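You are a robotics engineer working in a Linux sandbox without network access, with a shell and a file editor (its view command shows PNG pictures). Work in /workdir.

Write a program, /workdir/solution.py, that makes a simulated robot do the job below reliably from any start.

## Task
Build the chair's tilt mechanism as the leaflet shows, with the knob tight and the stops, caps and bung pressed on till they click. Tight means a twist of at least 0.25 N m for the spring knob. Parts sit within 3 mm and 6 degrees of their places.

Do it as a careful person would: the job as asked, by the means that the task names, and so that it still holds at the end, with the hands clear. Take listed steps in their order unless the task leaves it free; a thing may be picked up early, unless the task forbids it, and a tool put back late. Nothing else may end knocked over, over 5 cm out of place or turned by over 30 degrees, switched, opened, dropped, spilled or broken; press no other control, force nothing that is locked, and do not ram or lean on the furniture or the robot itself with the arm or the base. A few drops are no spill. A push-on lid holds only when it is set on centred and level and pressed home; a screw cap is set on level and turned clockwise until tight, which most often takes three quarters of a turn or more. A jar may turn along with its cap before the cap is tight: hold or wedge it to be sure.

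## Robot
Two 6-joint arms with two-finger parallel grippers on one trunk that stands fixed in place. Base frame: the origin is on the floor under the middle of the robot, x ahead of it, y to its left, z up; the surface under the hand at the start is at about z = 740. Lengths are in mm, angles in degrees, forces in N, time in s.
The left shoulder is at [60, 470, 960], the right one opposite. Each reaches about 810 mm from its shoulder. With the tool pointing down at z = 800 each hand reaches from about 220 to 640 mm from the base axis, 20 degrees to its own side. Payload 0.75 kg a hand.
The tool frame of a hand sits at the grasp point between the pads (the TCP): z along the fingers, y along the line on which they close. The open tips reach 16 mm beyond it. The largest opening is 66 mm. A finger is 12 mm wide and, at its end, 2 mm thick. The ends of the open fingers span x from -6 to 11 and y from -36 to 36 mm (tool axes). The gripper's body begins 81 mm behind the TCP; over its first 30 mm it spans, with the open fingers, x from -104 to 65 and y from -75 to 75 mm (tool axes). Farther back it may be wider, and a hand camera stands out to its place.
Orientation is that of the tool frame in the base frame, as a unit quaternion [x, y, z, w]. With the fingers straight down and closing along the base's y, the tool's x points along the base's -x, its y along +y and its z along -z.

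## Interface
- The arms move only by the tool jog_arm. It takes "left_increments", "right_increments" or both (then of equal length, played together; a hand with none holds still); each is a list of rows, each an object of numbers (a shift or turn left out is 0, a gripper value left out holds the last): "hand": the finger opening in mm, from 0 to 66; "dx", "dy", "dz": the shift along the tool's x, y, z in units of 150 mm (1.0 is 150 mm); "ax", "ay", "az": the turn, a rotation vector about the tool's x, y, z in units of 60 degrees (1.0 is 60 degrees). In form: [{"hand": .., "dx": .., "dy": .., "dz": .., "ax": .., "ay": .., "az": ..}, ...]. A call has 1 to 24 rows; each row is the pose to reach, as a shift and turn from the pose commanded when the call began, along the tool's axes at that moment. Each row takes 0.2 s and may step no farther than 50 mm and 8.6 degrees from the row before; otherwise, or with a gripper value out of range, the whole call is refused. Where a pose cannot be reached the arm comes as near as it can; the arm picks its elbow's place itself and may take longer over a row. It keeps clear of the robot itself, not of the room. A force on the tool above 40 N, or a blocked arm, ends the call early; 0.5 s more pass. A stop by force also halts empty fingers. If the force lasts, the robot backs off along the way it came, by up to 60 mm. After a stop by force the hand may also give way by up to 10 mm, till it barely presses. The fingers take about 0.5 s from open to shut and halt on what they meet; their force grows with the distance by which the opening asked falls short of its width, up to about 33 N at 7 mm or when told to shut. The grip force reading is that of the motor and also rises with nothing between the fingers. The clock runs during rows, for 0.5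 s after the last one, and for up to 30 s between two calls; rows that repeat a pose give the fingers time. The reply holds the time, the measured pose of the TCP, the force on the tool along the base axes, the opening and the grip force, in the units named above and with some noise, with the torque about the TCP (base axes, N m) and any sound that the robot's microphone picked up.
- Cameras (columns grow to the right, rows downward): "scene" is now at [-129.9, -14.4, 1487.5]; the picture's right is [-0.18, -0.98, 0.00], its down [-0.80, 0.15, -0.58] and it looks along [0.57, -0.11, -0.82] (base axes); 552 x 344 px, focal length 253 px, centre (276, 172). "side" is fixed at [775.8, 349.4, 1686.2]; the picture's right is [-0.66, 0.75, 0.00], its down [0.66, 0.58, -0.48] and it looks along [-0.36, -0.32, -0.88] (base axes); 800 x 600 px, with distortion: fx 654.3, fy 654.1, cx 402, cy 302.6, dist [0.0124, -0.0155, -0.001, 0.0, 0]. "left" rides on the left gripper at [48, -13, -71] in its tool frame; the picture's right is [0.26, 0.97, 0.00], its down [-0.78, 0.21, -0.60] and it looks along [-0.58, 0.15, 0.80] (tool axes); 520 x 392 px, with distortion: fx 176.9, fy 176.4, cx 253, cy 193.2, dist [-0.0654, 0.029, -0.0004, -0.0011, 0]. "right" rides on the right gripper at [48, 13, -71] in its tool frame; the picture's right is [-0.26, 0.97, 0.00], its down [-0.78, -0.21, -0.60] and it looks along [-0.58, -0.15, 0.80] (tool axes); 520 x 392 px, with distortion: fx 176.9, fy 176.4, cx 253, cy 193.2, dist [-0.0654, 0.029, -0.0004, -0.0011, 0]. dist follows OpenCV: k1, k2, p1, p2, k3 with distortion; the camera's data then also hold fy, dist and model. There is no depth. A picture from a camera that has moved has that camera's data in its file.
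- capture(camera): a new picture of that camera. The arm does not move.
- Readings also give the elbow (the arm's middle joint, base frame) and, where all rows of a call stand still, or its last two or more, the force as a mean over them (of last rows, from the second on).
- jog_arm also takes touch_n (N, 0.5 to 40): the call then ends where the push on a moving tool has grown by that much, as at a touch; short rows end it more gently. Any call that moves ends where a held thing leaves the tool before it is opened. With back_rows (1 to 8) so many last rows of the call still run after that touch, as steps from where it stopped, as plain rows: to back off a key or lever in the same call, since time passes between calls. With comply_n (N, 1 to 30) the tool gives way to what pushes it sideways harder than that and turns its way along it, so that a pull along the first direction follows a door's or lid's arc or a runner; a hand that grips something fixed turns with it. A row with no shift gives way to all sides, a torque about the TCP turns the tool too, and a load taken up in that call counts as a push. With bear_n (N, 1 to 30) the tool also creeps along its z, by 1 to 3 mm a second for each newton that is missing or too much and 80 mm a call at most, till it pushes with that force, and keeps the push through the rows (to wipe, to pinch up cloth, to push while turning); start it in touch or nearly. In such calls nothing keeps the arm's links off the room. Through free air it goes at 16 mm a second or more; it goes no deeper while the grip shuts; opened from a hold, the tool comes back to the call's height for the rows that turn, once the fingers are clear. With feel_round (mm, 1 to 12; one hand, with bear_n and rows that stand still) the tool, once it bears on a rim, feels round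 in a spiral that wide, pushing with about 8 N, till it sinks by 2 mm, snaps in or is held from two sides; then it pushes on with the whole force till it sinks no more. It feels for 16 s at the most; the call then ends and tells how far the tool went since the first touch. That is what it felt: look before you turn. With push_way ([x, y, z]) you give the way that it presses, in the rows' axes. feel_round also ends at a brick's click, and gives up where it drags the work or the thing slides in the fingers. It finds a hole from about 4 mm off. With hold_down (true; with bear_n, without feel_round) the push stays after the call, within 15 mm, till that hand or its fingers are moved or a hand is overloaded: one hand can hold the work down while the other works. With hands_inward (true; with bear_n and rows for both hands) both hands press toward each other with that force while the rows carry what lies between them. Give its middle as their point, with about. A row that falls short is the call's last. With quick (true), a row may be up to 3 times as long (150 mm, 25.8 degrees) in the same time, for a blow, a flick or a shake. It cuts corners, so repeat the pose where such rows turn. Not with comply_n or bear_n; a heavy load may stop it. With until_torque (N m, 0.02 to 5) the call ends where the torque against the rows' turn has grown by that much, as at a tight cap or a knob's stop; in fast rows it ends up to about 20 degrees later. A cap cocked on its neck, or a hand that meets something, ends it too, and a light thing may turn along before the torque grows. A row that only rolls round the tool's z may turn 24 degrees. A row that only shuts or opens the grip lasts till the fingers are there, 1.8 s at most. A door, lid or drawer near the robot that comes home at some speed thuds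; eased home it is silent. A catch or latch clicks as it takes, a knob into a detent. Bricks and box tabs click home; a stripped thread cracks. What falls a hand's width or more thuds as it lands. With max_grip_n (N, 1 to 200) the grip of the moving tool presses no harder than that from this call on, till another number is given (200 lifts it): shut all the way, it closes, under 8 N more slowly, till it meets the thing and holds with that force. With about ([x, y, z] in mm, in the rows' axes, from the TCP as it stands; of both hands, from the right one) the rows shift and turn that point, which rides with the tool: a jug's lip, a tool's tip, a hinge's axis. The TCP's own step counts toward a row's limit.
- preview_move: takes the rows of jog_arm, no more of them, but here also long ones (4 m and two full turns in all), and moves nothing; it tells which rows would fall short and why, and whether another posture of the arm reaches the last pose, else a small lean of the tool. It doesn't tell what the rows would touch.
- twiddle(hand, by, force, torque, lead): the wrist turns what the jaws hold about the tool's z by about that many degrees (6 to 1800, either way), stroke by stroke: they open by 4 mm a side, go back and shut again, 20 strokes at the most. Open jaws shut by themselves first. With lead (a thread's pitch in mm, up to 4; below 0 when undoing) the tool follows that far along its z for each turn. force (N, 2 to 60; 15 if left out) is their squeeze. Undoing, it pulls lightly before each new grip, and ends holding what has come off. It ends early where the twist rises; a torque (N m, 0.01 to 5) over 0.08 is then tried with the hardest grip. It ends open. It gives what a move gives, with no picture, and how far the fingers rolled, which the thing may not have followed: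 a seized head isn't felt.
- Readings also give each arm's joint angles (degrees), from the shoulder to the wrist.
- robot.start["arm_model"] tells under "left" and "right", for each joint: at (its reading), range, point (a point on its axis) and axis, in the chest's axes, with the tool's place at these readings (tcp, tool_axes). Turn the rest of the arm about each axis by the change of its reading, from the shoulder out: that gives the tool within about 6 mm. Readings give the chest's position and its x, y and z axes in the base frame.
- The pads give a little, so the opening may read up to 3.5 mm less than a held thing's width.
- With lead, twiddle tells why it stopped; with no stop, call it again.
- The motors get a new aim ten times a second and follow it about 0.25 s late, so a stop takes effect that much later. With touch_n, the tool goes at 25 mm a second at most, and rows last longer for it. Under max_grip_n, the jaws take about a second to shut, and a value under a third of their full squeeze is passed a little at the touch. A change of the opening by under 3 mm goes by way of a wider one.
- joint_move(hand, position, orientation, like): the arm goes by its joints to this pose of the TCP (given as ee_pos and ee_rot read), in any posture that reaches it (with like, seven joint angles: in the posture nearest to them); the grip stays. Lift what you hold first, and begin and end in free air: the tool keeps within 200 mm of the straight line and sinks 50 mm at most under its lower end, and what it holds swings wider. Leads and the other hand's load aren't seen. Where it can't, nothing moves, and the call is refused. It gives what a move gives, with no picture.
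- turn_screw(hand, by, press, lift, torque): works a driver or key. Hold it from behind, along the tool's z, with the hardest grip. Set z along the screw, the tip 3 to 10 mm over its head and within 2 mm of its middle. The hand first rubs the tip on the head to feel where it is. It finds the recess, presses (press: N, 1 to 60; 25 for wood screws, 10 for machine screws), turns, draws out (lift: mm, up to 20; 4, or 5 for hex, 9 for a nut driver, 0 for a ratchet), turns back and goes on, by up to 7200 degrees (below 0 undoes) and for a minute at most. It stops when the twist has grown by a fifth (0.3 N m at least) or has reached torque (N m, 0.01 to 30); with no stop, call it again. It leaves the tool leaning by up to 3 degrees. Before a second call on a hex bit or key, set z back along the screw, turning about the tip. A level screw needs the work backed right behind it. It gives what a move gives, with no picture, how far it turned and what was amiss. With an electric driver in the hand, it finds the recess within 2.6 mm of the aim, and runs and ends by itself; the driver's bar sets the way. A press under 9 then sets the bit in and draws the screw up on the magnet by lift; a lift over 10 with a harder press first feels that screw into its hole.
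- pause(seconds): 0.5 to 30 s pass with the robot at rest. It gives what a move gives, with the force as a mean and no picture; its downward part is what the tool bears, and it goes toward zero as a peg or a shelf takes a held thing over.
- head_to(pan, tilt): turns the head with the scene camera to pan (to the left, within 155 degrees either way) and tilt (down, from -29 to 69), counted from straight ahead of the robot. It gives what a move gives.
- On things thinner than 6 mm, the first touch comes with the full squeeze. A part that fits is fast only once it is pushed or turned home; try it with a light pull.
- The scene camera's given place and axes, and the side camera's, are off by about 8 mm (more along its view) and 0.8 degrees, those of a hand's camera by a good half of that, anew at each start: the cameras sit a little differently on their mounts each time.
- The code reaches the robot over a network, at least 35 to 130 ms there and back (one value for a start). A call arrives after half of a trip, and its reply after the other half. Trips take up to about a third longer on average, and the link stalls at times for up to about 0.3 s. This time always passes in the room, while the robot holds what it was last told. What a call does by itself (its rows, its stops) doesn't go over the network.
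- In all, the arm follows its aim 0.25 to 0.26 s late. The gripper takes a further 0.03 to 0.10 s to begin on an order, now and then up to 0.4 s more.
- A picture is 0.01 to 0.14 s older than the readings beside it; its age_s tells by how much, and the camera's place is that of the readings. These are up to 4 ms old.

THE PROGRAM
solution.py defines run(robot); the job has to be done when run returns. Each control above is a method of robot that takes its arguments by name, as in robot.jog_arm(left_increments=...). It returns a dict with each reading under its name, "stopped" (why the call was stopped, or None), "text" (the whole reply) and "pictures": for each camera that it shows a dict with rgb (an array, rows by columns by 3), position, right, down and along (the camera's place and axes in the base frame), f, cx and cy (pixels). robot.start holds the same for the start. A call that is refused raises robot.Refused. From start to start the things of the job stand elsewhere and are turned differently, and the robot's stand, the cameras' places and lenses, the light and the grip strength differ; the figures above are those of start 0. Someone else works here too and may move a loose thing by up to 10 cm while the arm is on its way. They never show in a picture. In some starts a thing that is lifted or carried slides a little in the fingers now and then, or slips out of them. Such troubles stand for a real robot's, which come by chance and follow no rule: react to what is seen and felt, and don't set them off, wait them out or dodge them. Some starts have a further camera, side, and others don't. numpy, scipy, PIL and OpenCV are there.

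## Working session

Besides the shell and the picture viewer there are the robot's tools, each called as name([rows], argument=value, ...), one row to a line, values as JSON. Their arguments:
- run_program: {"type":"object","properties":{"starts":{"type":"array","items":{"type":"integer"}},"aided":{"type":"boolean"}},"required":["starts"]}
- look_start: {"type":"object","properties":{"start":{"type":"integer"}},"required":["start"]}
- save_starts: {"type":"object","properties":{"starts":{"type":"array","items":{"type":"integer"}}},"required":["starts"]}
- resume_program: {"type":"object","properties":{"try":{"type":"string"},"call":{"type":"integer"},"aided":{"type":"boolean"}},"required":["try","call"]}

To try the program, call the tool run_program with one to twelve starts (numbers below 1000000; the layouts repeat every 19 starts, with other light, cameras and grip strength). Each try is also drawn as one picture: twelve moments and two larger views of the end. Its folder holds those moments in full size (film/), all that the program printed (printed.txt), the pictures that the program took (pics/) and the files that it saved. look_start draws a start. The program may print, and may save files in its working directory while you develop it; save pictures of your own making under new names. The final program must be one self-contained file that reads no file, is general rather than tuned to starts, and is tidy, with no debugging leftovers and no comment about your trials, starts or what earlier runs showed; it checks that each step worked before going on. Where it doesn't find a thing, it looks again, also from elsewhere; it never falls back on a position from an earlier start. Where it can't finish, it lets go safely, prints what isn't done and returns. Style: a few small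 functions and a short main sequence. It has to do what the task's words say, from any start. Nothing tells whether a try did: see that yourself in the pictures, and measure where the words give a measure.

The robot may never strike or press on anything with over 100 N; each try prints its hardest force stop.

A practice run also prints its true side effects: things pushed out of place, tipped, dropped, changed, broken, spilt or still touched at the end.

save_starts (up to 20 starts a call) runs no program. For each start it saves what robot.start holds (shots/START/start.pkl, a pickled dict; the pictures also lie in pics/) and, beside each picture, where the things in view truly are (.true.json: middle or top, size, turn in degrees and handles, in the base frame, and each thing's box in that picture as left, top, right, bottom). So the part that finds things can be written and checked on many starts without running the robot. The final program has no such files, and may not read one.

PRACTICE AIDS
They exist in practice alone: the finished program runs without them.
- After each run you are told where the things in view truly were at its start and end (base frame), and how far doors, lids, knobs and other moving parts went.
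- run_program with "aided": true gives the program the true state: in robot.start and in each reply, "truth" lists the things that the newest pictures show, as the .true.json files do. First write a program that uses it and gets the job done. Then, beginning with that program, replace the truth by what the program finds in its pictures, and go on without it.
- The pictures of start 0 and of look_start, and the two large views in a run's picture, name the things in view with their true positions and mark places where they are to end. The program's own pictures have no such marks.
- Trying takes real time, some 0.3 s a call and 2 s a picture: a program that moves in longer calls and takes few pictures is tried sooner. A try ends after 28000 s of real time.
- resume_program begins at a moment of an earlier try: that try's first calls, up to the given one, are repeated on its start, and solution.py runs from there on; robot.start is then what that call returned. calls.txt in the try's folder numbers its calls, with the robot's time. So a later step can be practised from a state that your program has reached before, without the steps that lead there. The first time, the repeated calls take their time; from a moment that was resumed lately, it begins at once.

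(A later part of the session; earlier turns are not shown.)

```bash
cd /workdir; ls lib runs | head -80; wc -l lib/*.py; cat build.py; cat lib/geo.py lib/arm.py
```

```text
lib:
aid.py
arm.py
dbg.py
edge.py
geo.py
hands.py
parts.py
plan.py
skills.py
t_fr.py
t_kp.py
t_kp2.py
t_kp3.py
t_mount.py
t_plan.py
world.py
x1.py
x10.py
x11.py
x2.py
x3.py
x4.py
x5.py
x6.py
x7.py
x8.py
x9.py

runs:
002_start0
003_start15
004_start15
004_start2
004_start5
004_start7
005_start0
005_start15
005_start4
006_start2
007_start2
008_start2
009_start15
010_start15
011_start15
012_start15
013_start15
014_start15
015_start15
016_start15
017_start15
018_start15
019_start15
020_start15
021_start15
022_start15
023_start15
024_start15
025_start15
026_start15
027_start15
028_start15
029_start15
   22 lib/aid.py
  248 lib/arm.py
   59 lib/dbg.py
  140 lib/edge.py
  189 lib/geo.py
  207 lib/hands.py
  129 lib/parts.py
   63 lib/plan.py
  100 lib/skills.py
   20 lib/t_fr.py
   29 lib/t_kp.py
    9 lib/t_kp2.py
   20 lib/t_kp3.py
   12 lib/t_mount.py
   22 lib/t_plan.py
   50 lib/world.py
   53 lib/x1.py
   47 lib/x10.py
   36 lib/x11.py
   38 lib/x2.py
   28 lib/x3.py
   60 lib/x4.py
  152 lib/x5.py
   51 lib/x6.py
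   90 lib/x7.py
   70 lib/x8.py
   75 lib/x9.py
 2019 total
import sys, re, base64, zlib
mods = [a for a in sys.argv[1:] if ':' not in a]
res = [a for a in sys.argv[1:] if ':' in a]
imports, body = [], []
for m in mods:
    lines = open(f'/workdir/lib/{m}.py').read().split('\n')
    keep = []
    for l in lines:
        if re.match(r'from \w+ import \*', l): continue
        if re.match(r'(import |from \S+ import )', l):
            if l not in imports: imports.append(l)
        elif l == 'RESUME = None' and res:
            run, call = res[0].split(':')
            keep.append('RESUME = %r' % base64.b64encode(zlib.compress(open(f'/workdir/runs/{run}/state_{call}.pkl', 'rb').read())).decode())
        else: keep.append(l)
    body.append('\n'.join(keep).strip('\n'))
open('/workdir/solution.py', 'w').write('\n'.join(sorted(imports, key=lambda l: (l.startswith('from'), l))) + '\n\n' + '\n\n\n'.join(body) + '\n')
import cv2
import numpy as np
from scipy.spatial import ConvexHull
from scipy.spatial.transform import Rotation

X, Y, Z = np.eye(3)


def unit(v):
    v = np.asarray(v, float)
    return v / np.maximum(np.linalg.norm(v, axis=-1, keepdims=True), 1e-12)


def pose(p=(0, 0, 0), R=None):
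    T = np.eye(4)
    T[:3, 3] = p
    if R is not None:
        T[:3, :3] = R
    return T


def turn(axis, degrees):
    return Rotation.from_rotvec(unit(axis) * np.radians(degrees)).as_matrix()


def inv(T):
    return pose(-T[:3, :3].T @ T[:3, 3], T[:3, :3].T)


def apply(T, points):
    return np.asarray(points, float) @ T[:3, :3].T + T[:3, 3]


def to_pose(v):
    """Pose from a shift in mm and a rotation vector in degrees."""
    return pose(v[:3], Rotation.from_rotvec(v[3:6], degrees=True).as_matrix())


def to_vector(T):
    return np.r_[T[:3, 3], Rotation.from_matrix(T[:3, :3]).as_rotvec(degrees=True)]


def frame(z, x=None):
    """Axes with the given z, and x as near as possible to the given one."""
    z = unit(z)
    if x is None:
        x = X if abs(z[0]) < 0.8 else Y
    y = unit(np.cross(z, x))
    return np.column_stack([np.cross(y, z), y, z])


def dots(a, b, step):
    """Points and tangents along a straight edge."""
    n = max(2, int(round(np.linalg.norm(b - a) / step)))
    return np.c_[a + np.outer((np.arange(n) + 0.5) / n, b - a), np.tile(unit(b - a), (n, 1))]


class Block:
    """A convex body with flat faces. Without paint it is a hole."""

    def __init__(self, corners, paint):
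        self.place, self.paint, self.corners = np.eye(4), paint, np.array(corners, float)
        self.planes = np.unique(ConvexHull(self.corners).equations.round(7) + 0.0, axis=0)
        on = np.abs(self.corners @ self.planes[:, :3].T + self.planes[:, 3]) < 1e-4
        self.sides = [(self.corners[i], self.corners[j])
                      for i in range(len(on)) for j in range(i) if (on[i] & on[j]).sum() > 1]

    def span(self, eye, rays):
        """Where each ray enters and leaves, and the numbers of the faces there."""
        slope = rays @ self.planes[:, :3].T
        t = -(self.planes[:, :3] @ eye + self.planes[:, 3]) / np.where(slope == 0, 1e-9, slope)
        near, far = np.where(slope < 0, t, -np.inf), np.where(slope >= 0, t, np.inf)
        return near.max(1), far.min(1), near.argmax(1), far.argmin(1)

    def edges(self, eye, step):
        return np.vstack([dots(a, b, step) for a, b in self.sides])

    def distance(self, points):
        return (points @ self.planes[:, :3].T + self.planes[:, 3]).max(1)


class Rod:
    """A cylinder or a blunt cone along an axis. Without paint it is a hole."""

    def __init__(self, radius, start, end, paint, at=(0, 0, 0), axis=Z):
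        self.place = pose(np.add(at, axis * start), frame(axis * np.sign(end - start)))
        self.paint, self.radii, self.length = paint, np.broadcast_to(radius, 2), abs(end - start)
        self.taper = (self.radii[1] - self.radii[0]) / self.length
        self.corners = np.array([(r * np.cos(a), r * np.sin(a), z) for r, z in zip(self.radii, (0, self.length))
                                 for a in np.arange(8) * np.pi / 4])

    def span(self, eye, rays):
        dz = np.where(rays[:, 2] == 0, 1e-9, rays[:, 2])
        flat = np.sort(np.c_[-eye[2] / dz, (self.length - eye[2]) / dz], axis=1)
        r, dr = self.radii[0] + self.taper * eye[2], self.taper * dz
        A, B = (rays[:, :2] ** 2).sum(1) - dr * dr + 1e-12, rays[:, :2] @ eye[:2] - r * dr
        root = np.sqrt(np.maximum(B * B - A * (eye[:2] @ eye[:2] - r * r), 0))
        a, b = (-B - root) / A, (-B + root) / A
        a, b = np.where((A < 0) & (dr < 0), -np.inf, a), np.where((A < 0) & (dr > 0), np.inf, b)
        return np.maximum(a, flat[:, 0]), np.minimum(b, flat[:, 1]), 1 * (a > flat[:, 0]), 1 * (b < flat[:, 1])

    def edges(self, eye, step):
        out = []
        for r, z in zip(self.radii, (0, self.length)):
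            a = np.linspace(0, 2 * np.pi, max(12, int(round(6.3 * r / step))), endpoint=False)
            out.append(np.c_[r * np.cos(a), r * np.sin(a), 0 * a + z, -np.sin(a), np.cos(a), 0 * a])
        wide = np.arccos(np.clip((self.radii[0] + self.taper * eye[2]) / max(np.hypot(*eye[:2]), 1e-6), -1, 1))
        for a in np.arctan2(eye[1], eye[0]) + np.array([-wide, wide]):
            side = np.array([np.cos(a), np.sin(a), 0])
            out.append(dots(side * self.radii[0], side * self.radii[1] + Z * self.length, step))
        return np.vstack(out)

    def distance(self, points):
        z = points[:, 2]
        return np.maximum(np.hypot(points[:, 0], points[:, 1]) - self.radii.max(), np.maximum(-z, z - self.length))


def clearance(points, body):
    """The least distance of the points from a body, which is a list of solids with its pose."""
    solids, T = body
    points = apply(inv(T), points)
    size = np.vstack([apply(s.place, s.corners) for s in solids])
    points = points[np.all((points > size.min(0) - 25) & (points < size.max(0) + 25), axis=1)]
    return min(s.distance(apply(inv(s.place), points)).min(initial=25) for s in solids if s.paint is not None)


def box(xs, ys, zs, paint):
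    return Block([(x, y, z) for x in xs for y in ys for z in zs], paint)


def cast(bodies, rays):
    """Distance, paint and face that each ray from the origin meets first.

    A body is a list of solids with its pose; its holes go through that body alone.
    """
    depth, paint, face = np.full(len(rays), np.inf), np.full(len(rays), "", "U8"), np.full(len(rays), -1)
    count = 0
    for solids, T in bodies:
        spans = []
        for s in solids:
            back = inv(T @ s.place)
            spans.append(s.span(back[:3, 3], rays @ back[:3, :3].T))
        holes = [span for s, span in zip(solids, spans) if s.paint is None]
        for s, (near, far, side, _) in zip(solids, spans):
            count += 1000
            if s.paint is None:
                continue
            for k, (a, b, _, wall) in enumerate(holes):
                inside = (a <= near + 1e-6) & (near < b)
                near, side = np.where(inside, b, near), np.where(inside, 20 * (k + 1) + wall, side)
            hit = (near < far - 1e-5) & (far > 0) & (near < depth)
            depth[hit], paint[hit], face[hit] = near[hit], s.paint, count + side[hit]
    return depth, paint, face


class View:
    """One picture with its lens; points are in the camera's frame."""

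    def __init__(self, picture):
        self.f = np.array([picture["f"], picture.get("fy", picture["f"])])
        self.centre = np.array([picture["cx"], picture["cy"]])
        self.dist = np.array(picture.get("dist", np.zeros(5)), float)
        axes = np.column_stack([picture[k] for k in ("right", "down", "along")])
        self.place = pose(picture["position"], Rotation.from_matrix(axes).as_matrix())
        self.rgb, self.maps = picture["rgb"].astype(np.float32), {}

    def _bend(self, q):
        k1, k2, p1, p2, k3 = self.dist
        x, y = q[..., 0], q[..., 1]
        r = np.minimum(x * x + y * y, 6.0)
        g = 1 + r * (k1 + r * (k2 + r * k3))
        return np.stack([x * g + 2 * p1 * x * y + p2 * (r + 2 * x * x),
                         y * g + 2 * p2 * x * y + p1 * (r + 2 * y * y)], -1)

    def pixels(self, points):
        return self._bend(points[..., :2] / np.maximum(points[..., 2:], 1e-3)) * self.f + self.centre

    def rays(self, pixels):
        goal = (np.asarray(pixels, float) - self.centre) / self.f
        q = goal.copy()
        for _ in range(12):
            q += 0.85 * (goal - self._bend(q))
        return unit(np.concatenate([q, np.ones(q.shape[:-1] + (1,))], -1))

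    def inside(self, pixels, margin=3):
        h, w = self.rgb.shape[:2]
        return np.all((pixels > margin) & (pixels < (w - 1 - margin, h - 1 - margin)), axis=-1)


from parts import *
from scipy.optimize import least_squares

JOINTS = [0, 1, 3, 4, 5, 6]
PLAY = np.array([0.26, 0.68, 0.42, 0.1, 0.1, 0.2])
SAFE = 910.0
SAG = np.array([0, 0.55, 0, 0, 0, 0])
STIFFNESS = np.array([78, 190, 212, 44, 66, 25.0])


class Trouble(Exception):
    """Something did not go as planned."""


def gap_between(A, B):
    """Shift and turn from A to B along the base axes."""
    return np.r_[B[:3, 3] - A[:3, 3], Rotation.from_matrix(B[:3, :3] @ A[:3, :3].T).as_rotvec(degrees=True)]


def between(A, B, share):
    d = gap_between(A, B) * share
    return pose(A[:3, 3] + d[:3], to_pose(d)[:3, :3] @ A[:3, :3])


class Chain:
    """An arm's kinematics; joint angles are in degrees."""

    def __init__(self, start, hand):
        model, chest = start["arm_model"][hand], np.array(start["chest position"])
        self.at, self.range = np.array(model["at"])[JOINTS], np.array(model["range"])[JOINTS]
        self.points, self.axes = np.array(model["point"])[JOINTS] + chest, unit(np.array(model["axis"])[JOINTS])
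        self.tool = pose(model["tcp"] + chest, Rotation.from_matrix(np.transpose(model["tool_axes"])).as_matrix())

    def place(self, q):
        """The tool's pose, and how it changes with each joint."""
        turns = Rotation.from_rotvec(self.axes * (q - self.at)[:, None], degrees=True).as_matrix()
        R, p, axes, points = np.eye(3), np.zeros(3), np.zeros((6, 3)), np.zeros((6, 3))
        for k, (step, axis, point) in enumerate(zip(turns, self.axes, self.points)):
            axes[k], points[k] = R @ axis, R @ point + p
            R, p = R @ step, p + R @ (point - step @ point)
        T = pose(p, R) @ self.tool
        return T, np.vstack([np.radians(np.cross(axes, T[:3, 3] - points)).T, axes.T])

    def solve(self, T, q):
        """The joint angles near q that give the pose T, or None."""
        q = np.array(q, float)
        for _ in range(30):
            now, J = self.place(q)
            miss = gap_between(now, T)
            if np.abs(miss).max() < 0.005:
                inside = np.all((q > self.range[:, 0] + 3) & (q < self.range[:, 1] - 3))
                return q if inside else None
            step = np.linalg.solve(J.T @ J + 1e-4 * np.eye(6), J.T @ miss)
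            q += step * min(1, 25 / np.abs(step).max())
        return None

    def posture(self, T):
        """Joint angles for the pose T with the elbow up and the wrist bent down, or None."""
        upper, fore, hand = (np.linalg.norm(b - a) for a, b in ((self.points[1], self.points[2]),
                             (self.points[2], self.points[4]), (self.points[4], self.tool[:3, 3])))
        wrist = T[:3, 3] - hand * T[:3, 2] - self.points[1]
        far = np.linalg.norm(wrist)
        if not 150 < far < upper + fore - 5:
            return None
        slope = np.degrees(np.arccos(wrist[2] / far))
        lift = np.degrees(np.arccos((upper ** 2 + far ** 2 - fore ** 2) / (2 * upper * far)))
        drop = np.degrees(np.arccos((fore ** 2 + far ** 2 - upper ** 2) / (2 * fore * far)))
        shoulder = slope - lift - np.degrees(np.arccos(unit(self.points[2] - self.points[1])[2])) + self.at[1]
        q = np.array([np.degrees(np.arctan2(wrist[1], wrist[0])) * self.axes[0, 2], shoulder, slope + drop - shoulder, 0, 0, 0])
        straight, J = self.place(q)
        F = frame(J[3:, 3], np.cross(J[3:, 4], J[3:, 3]))
        q[3:] = Rotation.from_matrix(F.T @ T[:3, :3] @ straight[:3, :3].T @ F).as_euler("ZYZ", degrees=True)
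        q[5] *= np.sign(J[3:, 3] @ J[3:, 5])
        return self.solve(T, q) if q[4] > 12 and abs(q[3]) < 135 else None


def tool_axes(heading, pitch):
    """Fingers that close level, the camera's side toward the heading, and the tips swung that way by pitch."""
    return turn(Z, heading) @ turn(Y, -pitch) @ np.diag([1.0, -1, -1])


class Arm:
    """One arm with its hand camera. Poses are true ones, as far as the readings' errors are known."""

    def __init__(self, robot, hand):
        self.robot, self.hand, self.side = robot, hand, 1 if hand == "left" else -1
        self.chain = Chain(robot.start, hand)
        self.read(robot.start)
        self.mount = inv(self.chain.place(self.q)[0]) @ View(robot.start["pictures"][hand]).place
        self.aim, self.error = self.q + SAG, np.zeros(9)

    def read(self, reply):
        self.reply, self.gap = reply, reply[self.hand + "_finger_gap"]
        q = np.array(reply[self.hand + "_joint angles"])[JOINTS]
        told = pose(reply[self.hand + "_ee_pos"], Rotation.from_quat(reply[self.hand + "_ee_rot"]).as_matrix())
        now, J = self.chain.place(q)
        self.q = q + np.linalg.solve(J.T @ J + 0.3 * np.eye(6), J.T @ gap_between(now, told))

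    def true(self, q=None, error=None):
        q, error = self.q if q is None else q, self.error if error is None else error
        return pose(error[6:]) @ self.chain.place(q + error[:6])[0]

    def solve(self, T, near=None):
        q = self.chain.solve(pose(-self.error[6:]) @ T, (self.q if near is None else near) + self.error[:6])
        return None if q is None else q - self.error[:6]

    def posture(self, T):
        q = self.chain.posture(pose(-self.error[6:]) @ T)
        return None if q is None else q - self.error[:6]

    def jog(self, aims, grip=None, **options):
        """Commands these joint angles, one row each, and tells whether all rows ran."""
        back = inv(self.chain.place(self.aim)[0])
        rows = [to_vector(back @ self.chain.place(q)[0]) / (150, 150, 150, 60, 60, 60) for q in aims]
        rows = [dict(zip(("dx", "dy", "dz", "ax", "ay", "az"), map(float, row))) for row in rows]
        if grip is not None:
            rows[0]["hand"] = float(grip)
        self.read(self.robot.jog_arm(**{self.hand + "_increments": rows}, **options))
        self.aim = np.array(aims[-1])
        return not self.reply["stopped"]

    def follow(self, path, grip=None, trust=0.7, **options):
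        """Runs along joint angles, leading each joint by its friction, and learns from where it ends."""
        aims, last, lead = [], self.q, self.aim - self.q - SAG
        for q in path:
            moves = np.clip((np.abs(q - last) - 0.02) / 0.06, 0, 1)
            lead = moves * np.sign(q - last) * PLAY + (1 - moves) * np.clip(lead, -PLAY, PLAY)
            aims.append(q + SAG + lead)
            last = q
        aims = self.subdivide([self.aim] + aims)
        for k in range(0, len(aims), 20):
            rows = aims[k:k + 20]
            if not self.jog(rows + rows[-1:] * (k + 20 >= len(aims)), grip, **options):
                self.aim = self.q + SAG
                return False
        self.aim = self.aim + trust * (self.q - path[-1])
        return True

    def subdivide(self, aims):
        out = []
        for a, b in zip(aims, aims[1:]):
            d = gap_between(self.chain.place(a)[0], self.chain.place(b)[0])
            n = int(max(np.linalg.norm(d[:3]) / 44, np.linalg.norm(d[3:]) / 7.6, np.abs(b - a).max() / 12)) + 1
            out += [a + (b - a) * (k + 1) / n for k in range(n)]
        return out

    def line(self, T, step=30.0, start=None):
        """Joint angles along the straight way to T, or None."""
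        q = self.q if start is None else start
        A, path = self.true(q), []
        d = gap_between(A, T)
        n = int(max(np.linalg.norm(d[:3]) / step, np.linalg.norm(d[3:]) / 6)) + 1
        for k in range(n):
            q, last = self.solve(between(A, T, (k + 1) / n), q), q
            if q is None or np.abs(q - last).max() > 45:
                return None
            path.append(q)
        return path

    def move(self, T, grip=None, within=None, step=30.0, **options):
        """Goes straight to T through free air, and corrects until it is within so many mm."""
        for _ in range(5):
            path = self.line(T, step)
            if path is None:
                raise Trouble("a pose is out of reach")
            if not self.follow(path, grip, **options):
                raise Trouble("the %s arm was stopped" % self.hand)
            if within is None or np.linalg.norm(gap_between(self.true(), T) * (1, 1, 1, 0.5, 0.5, 0.5)) < within:
                break

    def travel(self, T, grip=None, height=SAFE):
        """Goes up, over by its joints, and down to T."""
        end = self.posture(T)
        if end is None:
            raise Trouble("a pose is out of reach")
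        rise, sink = self.climb(self.q, height), self.climb(end, height)
        over = np.linspace(rise[-1], sink[-1], int(np.abs(rise[-1] - sink[-1]).max() / 6) + 2)[1:]
        for q in over[:-1]:
            while self.true(q)[2, 3] < height - 15:
                q[1] -= 1
        if not self.follow(rise[1:] + list(over) + sink[-2::-1], grip):
            raise Trouble("the %s arm was stopped" % self.hand)

    def climb(self, q, height):
        """Joint angles from q up to a height: straight as far as the arm reaches, then by the shoulder."""
        path = [q]
        while self.true(path[-1])[2, 3] < height - 1:
            T = self.true(path[-1])
            q = self.solve(pose(Z * min(30, height - T[2, 3])) @ T, path[-1])
            smooth = q is not None and np.abs(q - path[-1]).max() < 20
            path.append(q if smooth else path[-1] - (0, 2.5, 0, 0, 0, 0))
        return path

    def push(self, force, q, at=(0, 0, 10), way=None, steps=3):
        """Leans the soft joints beyond the angles q so far that a point of the tool pushes with this force.

        Each joint is also led by its friction, for a move along the way.
        """
        T, J = self.chain.place(q)
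        levers = np.degrees(J[:3]) + np.cross(J[3:].T, T[:3, :3] @ at).T
        lean = np.degrees(levers.T @ force / 1000 / STIFFNESS)
        rates = np.linalg.solve(J.T @ J + 1e-3 * np.eye(6), J[:3].T @ unit(force if way is None else way))
        aim = q + SAG + lean + PLAY * np.clip(rates / 0.015, -1, 1)
        if not self.jog(self.subdivide(list(np.linspace(self.aim, aim, steps + 1))) + [aim]):
            self.aim = self.q + SAG
            raise Trouble("the %s arm was stopped" % self.hand)

    def relax(self):
        self.push(np.zeros(3), self.q, steps=2)

    def grip(self, opening, **options):
        self.jog([self.aim], opening, **options)

    def look(self):
        """A picture, with the joint angles and the opening that go with it."""
        view = View(self.robot.capture(camera=self.hand)["pictures"][self.hand])
        view.q, view.gap = self.q, self.gap
        return view

    def camera(self, view):
        return self.true(view.q) @ self.mount

    def fingers(self, view):
        return [(FINGERS[s], inv(self.mount) @ pose(Y * s * view.gap / 2)) for s in (-1, 1)]

    def fit_mount(self, views):
        """Finds how the camera sits on the hand from the outlines of the fingers."""
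        fingers = {s: finger_model(s, "finger") for s in (-1, 1)}
        shifts, score = grid(*[np.arange(-13.5, 14, 1.5)] * 3), 0
        for view in views[:3]:
            for s in (-1, 1):
                T = inv(self.mount) @ pose(Y * s * view.gap / 2)
                moves = np.tile(T, (len(shifts), 1, 1))
                moves[:, :3, 3] -= shifts @ T[:3, :3].T
                score = score + scan(view, (fingers[s], T), [], moves, 2.5)
        first, nominal = shifts[np.argmax(score)], self.mount

        def mount(x):
            return pose(x[:3]) @ nominal @ to_pose(np.r_[0, 0, 0, x[3:]])

        def finger(view, s):
            return lambda x: inv(mount(x)) @ pose(Y * s * view.gap / 2)

        scenes = [(v, fingers[s], finger(v, s), lambda x, v=v, s=s: [(FINGERS[-s], finger(v, -s)(x))])
                  for v in views for s in (-1, 1)]
        x, _, counts = fit(scenes, (8, 8, 8, 0.3, 0.3, 0.3), (5, 3, 2, 2), np.r_[first, 0, 0, 0], 1.5)
        self.mount = mount(x)
        return x, np.sum(counts, axis=0)
```

```bash
cd /workdir; cat lib/parts.py lib/world.py lib/plan.py
```

```text
from edge import *

TABLE, TRAY, CRADLE = 740.0, 752.0, 776.0
PEGS = [(-19, -72, 0), (19, -72, 0), (12, 90, 0)]
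PIVOT, STUD = np.array([0, -10, 30.0]), np.array([0, 46, 0.0])


def plate_model():
    solids = [box((-75, 75), (-110, 110), (0, 4), "dark"), Rod(4.8, 4, 58, "veil", STUD),
              Rod(5, 58, 91, "steel", STUD), Rod((5, 4), 91, 92, "steel", STUD)]
    solids += [Rod(4, 0, 4, None, (x, y, 0)) for x in (-60, 60) for y in (-95, 95)]
    solids += [Rod(2.5, 11.5, 11.8, "steel", peg) for peg in PEGS]
    for x in (-1, 1):
        solids += [box((31.3 * x, 45.1 * x), (-26, 6), (4, 19), "dark"),
                   Rod(16, 31.3 * x, 45.1 * x, "dark", PIVOT, X), Rod(8.3, 31.3 * x, 45.1 * x, None, PIVOT, X)]
    return solids


def rocker_model():
    return [box((-30, 30), (-76, -12.4), (-14, 14), "steel"), box((-26, 26), (-12.4, 110), (-14, -7), "steel"),
            Rod(13.8, -30, 30, "steel", axis=X), Rod(18, 14, 36, "steel", (0, -51, 0)),
            Rod(14, 14, 36, None, (0, -51, 0)), Rod(5.8, -14, -7, None, (0, 56, 0)),
            box((-30, 30), (-56, -48), (-4, 4), None), Rod(5.2, -30, 30, None, axis=X)]


def cap_model(radius, height, bore, paint):
    return [Rod((radius - 0.7, radius), 0, 0.7, paint), Rod(radius, 0.7, height - 0.9, paint),
            Rod((radius, radius - 0.9), height - 0.9, height, paint), Rod(bore, 0, height - 4, None)]


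def finger_model(side, paint):
    wedge = [(x, y, 16) for x in (8.5, -1.6) for y in (0, 0.3)] + grid((19.9, -17.4), (3.9, 21.4), (-36,)).tolist()
    root = [(x, y, z) for y in (4, 24.5) for x, z in ((20, -36), (-17.4, -36), (27, -56), (21, -80), (-22, -80), (-22, -52))]
    return [Block(np.multiply(wedge, (1, side, 1)), paint), Block(np.multiply(root, (1, side, 1)), "veil"),
            Rod(13.5, 4.5 * side, 24.5 * side, "veil", (14.8, 0, -51.2), Y)]


MODELS = {
    "plate": plate_model(),
    "rocker": rocker_model(),
    "stop": cap_model(8.6, 12, 2.6, "yellow"),
    "bush": [Rod((7.1, 7.85), 0, 1, "white"), Rod(7.85, 1, 14, "white"), Rod(11.85, 14, 22, "white"), Rod(5.2, 0, 22, None)],
    "pin": [Rod((3.4, 4.9), 0, 3, "brass"), Rod(4.9, 3, 122, "brass"), Rod(9.55, 122, 137, "brass")],
    "pin cap": cap_model(10.1, 18, 5.2, "red"),
    "lever": [Rod(3.5, 0, 150, "steel"), Rod(5.8, 68, 72, "steel"), box((-6, 6), (-15.3, 15.3), (150, 198), "dark")],
    "lever cap": cap_model(8.1, 18, 3.8, "blue"),
    "seat": [Rod(18.4, 0, 6.5, "brass"), Rod(10.2, 6.5, 12, "brass"), Rod(5.5, 0, 12, None)],
    "spring": [Rod(15.5, 0, 44, "green"), Rod(11.9, 0, 44, None)],
    "washer": [Rod(18.2, 0, 5, "white"), Rod(5.8, 0, 5, None)],
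    "knob": [Rod(22.5, 0, 30, "dark"), Rod((22.5, 19.5), 30, 33, "dark")],
    "bung": [Rod(13.7, 0, 13, "orange"), Rod(18, 13, 25, "orange")],
}
FINGERS = {side: finger_model(side, "veil") for side in (-1, 1)}


def shell(low, high, step):
    """Points on the walls between two level rectangles, each given as (x from, x to, y from, y to, z)."""
    points = []
    for x0, x1, y0, y1, z in np.linspace(low, high, int(abs(high[4] - low[4]) / step) + 2):
        xs, ys = (np.linspace(a, b, int(abs(b - a) / step) + 2) for a, b in ((x0, x1), (y0, y1)))
        points += [grid(xs, (y0, y1), (z,)), grid((x0, x1), ys, (z,))]
    return np.unique(np.vstack(points), axis=0)


FINGER_SHELL = np.vstack([shell((-1.6, 8.5, 0, 2, 16), (-17.4, 20, 3.9, 21.4, -36), 4),
                          shell((-22, 28, 4, 24.5, -42), (-22, 28, 4, 24.5, -80), 7)])
BODY_SHELL = np.vstack([shell((-35, 35, -75, 75, -81), (-35, 35, -75, 75, -150), 14),
                        shell((-104, -35, -25, 25, -103), (-104, -35, -25, 25, -150), 14),
                        shell((30, 66, -35, 35, -66), (30, 66, -35, 35, -110), 12)])


def hand_model(opening):
    fingers = [Block(s.corners + side * opening / 2 * Y, "veil") for side in (-1, 1) for s in FINGERS[side][:2]]
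    return fingers + [box((-35, 35), (-75, 75), (-210, -81), "veil"), box((-104, -35), (-25, 25), (-150, -103), "veil"),
                      box((30, 66), (-35, 35), (-110, -66), "veil")]


def hand_shell(opening):
    finger = FINGER_SHELL + Y * opening / 2
    return np.vstack([finger, finger * (1, -1, 1), BODY_SHELL])


class Kind:
    """How a part is handled. It goes in along its -z, with the end at its origin first.

    spot: where the pads take it; width: its width there; beyond: how far the tips pass that spot;
    entry: how far from its place it first meets the work; lean: the best angle between tool and part;
    spins: the turns about its z that leave it the same, if it is not round.
    """

    def __init__(self, spot, width, beyond, entry, lean, spins=None):
        self.spot, self.width, self.beyond, self.entry = np.array(spot, float), width, beyond, entry
        self.lean, self.spins = lean, spins


KINDS = {
    "stop": Kind((0, 0, 8), 17, 4.5, 8, 15),
    "rocker": Kind((0, -51, 27), 36, 9, 76, 15, (0,)),
    "bush": Kind((0, 0, 21), 23.7, 4, 14, -55),
    "pin": Kind((0, 0, 80), 10, 5, 122, -50),
    "pin cap": Kind((0, 0, 13), 20, 4, 16, -55),
    "lever": Kind((0, 0, 86), 7, 5, 68, -50, (0, 180)),
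    "lever cap": Kind((0, 0, 13), 16, 4, 8, -55),
    "seat": Kind((0, 0, 4.5), 37, 3, 69, 15),
    "spring": Kind((0, 0, 30), 31, 10, 62.5, 15),
    "washer": Kind((0, 0, 3), 36.4, 3.5, 18.5, 15),
    "knob": Kind((0, 0, 24), 46, 12, 14, 0),
    "bung": Kind((0, 0, 20), 36, 4.5, 13, 15),
}


def sideways(x, y, side):
    return pose((x, y, PIVOT[2]), frame(side * X, Z))


STEPS = [("stop", pose(np.add(peg, 4 * Z))) for peg in PEGS] + [
    ("rocker", pose(PIVOT)),
    ("bush", sideways(-31.1, PIVOT[1], -1)),
    ("bush", sideways(31.1, PIVOT[1], 1)),
    ("pin", sideways(-69, PIVOT[1], 1)),
    ("pin cap", sideways(-53.1, PIVOT[1], -1)),
    ("lever", sideways(38, -62, -1)),
    ("lever cap", sideways(30, -62, 1)),
    ("seat", pose(STUD + 23 * Z)),
    ("spring", pose(STUD + 29.5 * Z)),
    ("washer", pose(STUD + 73.5 * Z)),
    ("knob", pose(STUD + 78.5 * Z)),
    ("bung", pose(PIVOT + (0, -51, 23))),
]
from arm import *


def flat(x, y, yaw, z=TABLE):
    return pose((x, y, z), turn(Z, yaw))


def yaw_of(T):
    return np.degrees(np.arctan2(T[1, 0], T[0, 0]))


def viewpoint(arm, spot, heading, pitch, distance):
    """The tool pose from which the camera has the spot ahead of the fingers."""
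    R = tool_axes(heading, pitch)
    return pose(spot - R @ (arm.mount[:3, 3] + Z * distance), R)


def outward(arm, spot):
    d = spot - arm.chain.points[1]
    return np.degrees(np.arctan2(d[1], d[0]))


def lock_plate(arm, view, guess, doubt, bodies=()):
    """The plate's pose in the camera, from a guess in the room that may be some mm off."""
    T, others = inv(arm.camera(view)) @ guess, arm.fingers(view) + list(bodies)
    if doubt > 3:
        steps = np.arange(-doubt, doubt + 0.1, 3.0)
        moves = np.array([T @ flat(*g, 0) for g in grid(steps, steps, steps[np.abs(steps) < 13] / 2)])
        T = moves[np.argmax(scan(view, (MODELS["plate"], T), others, moves, 4, 6))]
    spread, reaches = ((10, 10, 10, 3, 3, 3), (16, 10, 6, 4, 3, 2)) if doubt > 3 else ((2, 2, 2, 0.7, 0.7, 0.7), (8, 5, 3, 2))
    x, cover, (count,) = fit([(view, MODELS["plate"], lambda x: T @ to_pose(x), lambda x: others)], spread, reaches)
    return T @ to_pose(x), count, np.sqrt(np.diag(cover))


def fit_errors(arms, sights, plate):
    """Finds the errors of both arms' readings from their sights of the plate; returns its pose."""
    def misses(x):
        at = flat(*x[18:])
        out = [to_vector(inv(seen) @ inv(arm.true(q, x[9 * arms.index(arm):][:9]) @ arm.mount) @ at) * (1, 1, 1, 3, 3, 3)
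               for arm, q, seen in sights]
        return np.r_[np.ravel(out), x[:18] / np.tile((1, 1, 1, 4, 4, 4, 8, 8, 8), 2)]

    found = least_squares(misses, np.r_[arms[0].error, arms[1].error, plate[:2, 3], yaw_of(plate)], loss="soft_l1")
    for k, arm in enumerate(arms):
        arm.error = found.x[9 * k:][:9]
    return flat(*found.x[18:]), found.fun[:-18].reshape(-1, 6)


def park(arm, grip=None):
    arm.travel(pose((360, 400 * arm.side, 960), tool_axes(-120 * arm.side, 0)), grip)
from world import *

GROUND = ([box((0, 1200), (-900, 900), (TABLE - 30, TABLE), "")], np.eye(4))


class Part:
    def __init__(self, name, place):
        self.name, self.place = name, place


def grasp(name, spin, lean):
    """The tool's pose in the part's frame."""
    kind = KINDS[name]
    return pose(kind.spot, tool_axes(spin, lean)) @ pose((-3.3, 0, kind.beyond - 16))


def strain(arm, T):
    """How awkward a pose is for the arm; infinite if it is out of reach."""
    q = arm.posture(T)
    if q is None:
        return np.inf
    return np.sum(np.maximum((30 - q[4], abs(q[3]) - 70, abs(q[5]) - 150, 50 - q[2], q[1] - 56), 0) / (12, 30, 12, 10, 2))


def crowding(T, opening, bodies):
    """How near the hand comes to the bodies; infinite if it meets one."""
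    points = apply(T, hand_shell(opening))
    gaps = np.array([clearance(points, body) for body in bodies])
    return np.inf if gaps.min() < -0.5 else np.sum(6 * np.exp(-gaps / 3.5))


def ways_to_hold(arm, name, place, opening, bodies, clear_of, leans):
    """The cost of each (spin, lean) with which the arm can hold the part there and also at the clear place."""
    first = 0 if KINDS[name].spins or abs(place[2, 2]) > 0.995 else np.degrees(np.arctan2(place[2, 1], place[2, 0]))
    spins = (0, 180) if KINDS[name].spins else first + np.arange(0, 360, 15)
    ways = {}
    for spin in spins:
        for lean in leans:
            G = grasp(name, spin, lean)
            T = place @ G
            if T[2, 2] < -0.45 and abs(T[2, 1]) < 0.55:
                cost = 8 * abs(T[2, 1]) + strain(arm, T)
                if cost < np.inf:
                    cost += strain(arm, clear_of(T)) + crowding(T, opening, bodies)
                if cost < np.inf:
                    ways[spin, lean] = cost
    return ways


def plan_move(arm, part, goal, rise, here, there, leans=None):
    """The cheapest way to take the part and bring it to the goal: cost, grasp, goal; or None."""
    kind = KINDS[part.name]
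    leans = range(-180, 180, 5) if leans is None else leans
    picks = ways_to_hold(arm, part.name, part.place, kind.width + 12, here, lambda T: T @ pose(-45 * Z), leans)
    puts = ways_to_hold(arm, part.name, goal, kind.width + 8, there, lambda T: pose(rise * goal[:3, 2]) @ T,
                        {lean for _, lean in picks})
    plans = [(a + b + abs(lean - kind.lean) / 12, spin, lean, other - spin)
             for (spin, lean), a in picks.items() for (other, same), b in puts.items()
             if same == lean and (not kind.spins or (other - spin) % 360 in kind.spins)]
    if not plans:
        return None
    cost, spin, lean, twist = min(plans)
    return cost, grasp(part.name, spin, lean), goal @ pose(R=turn(Z, twist))
```

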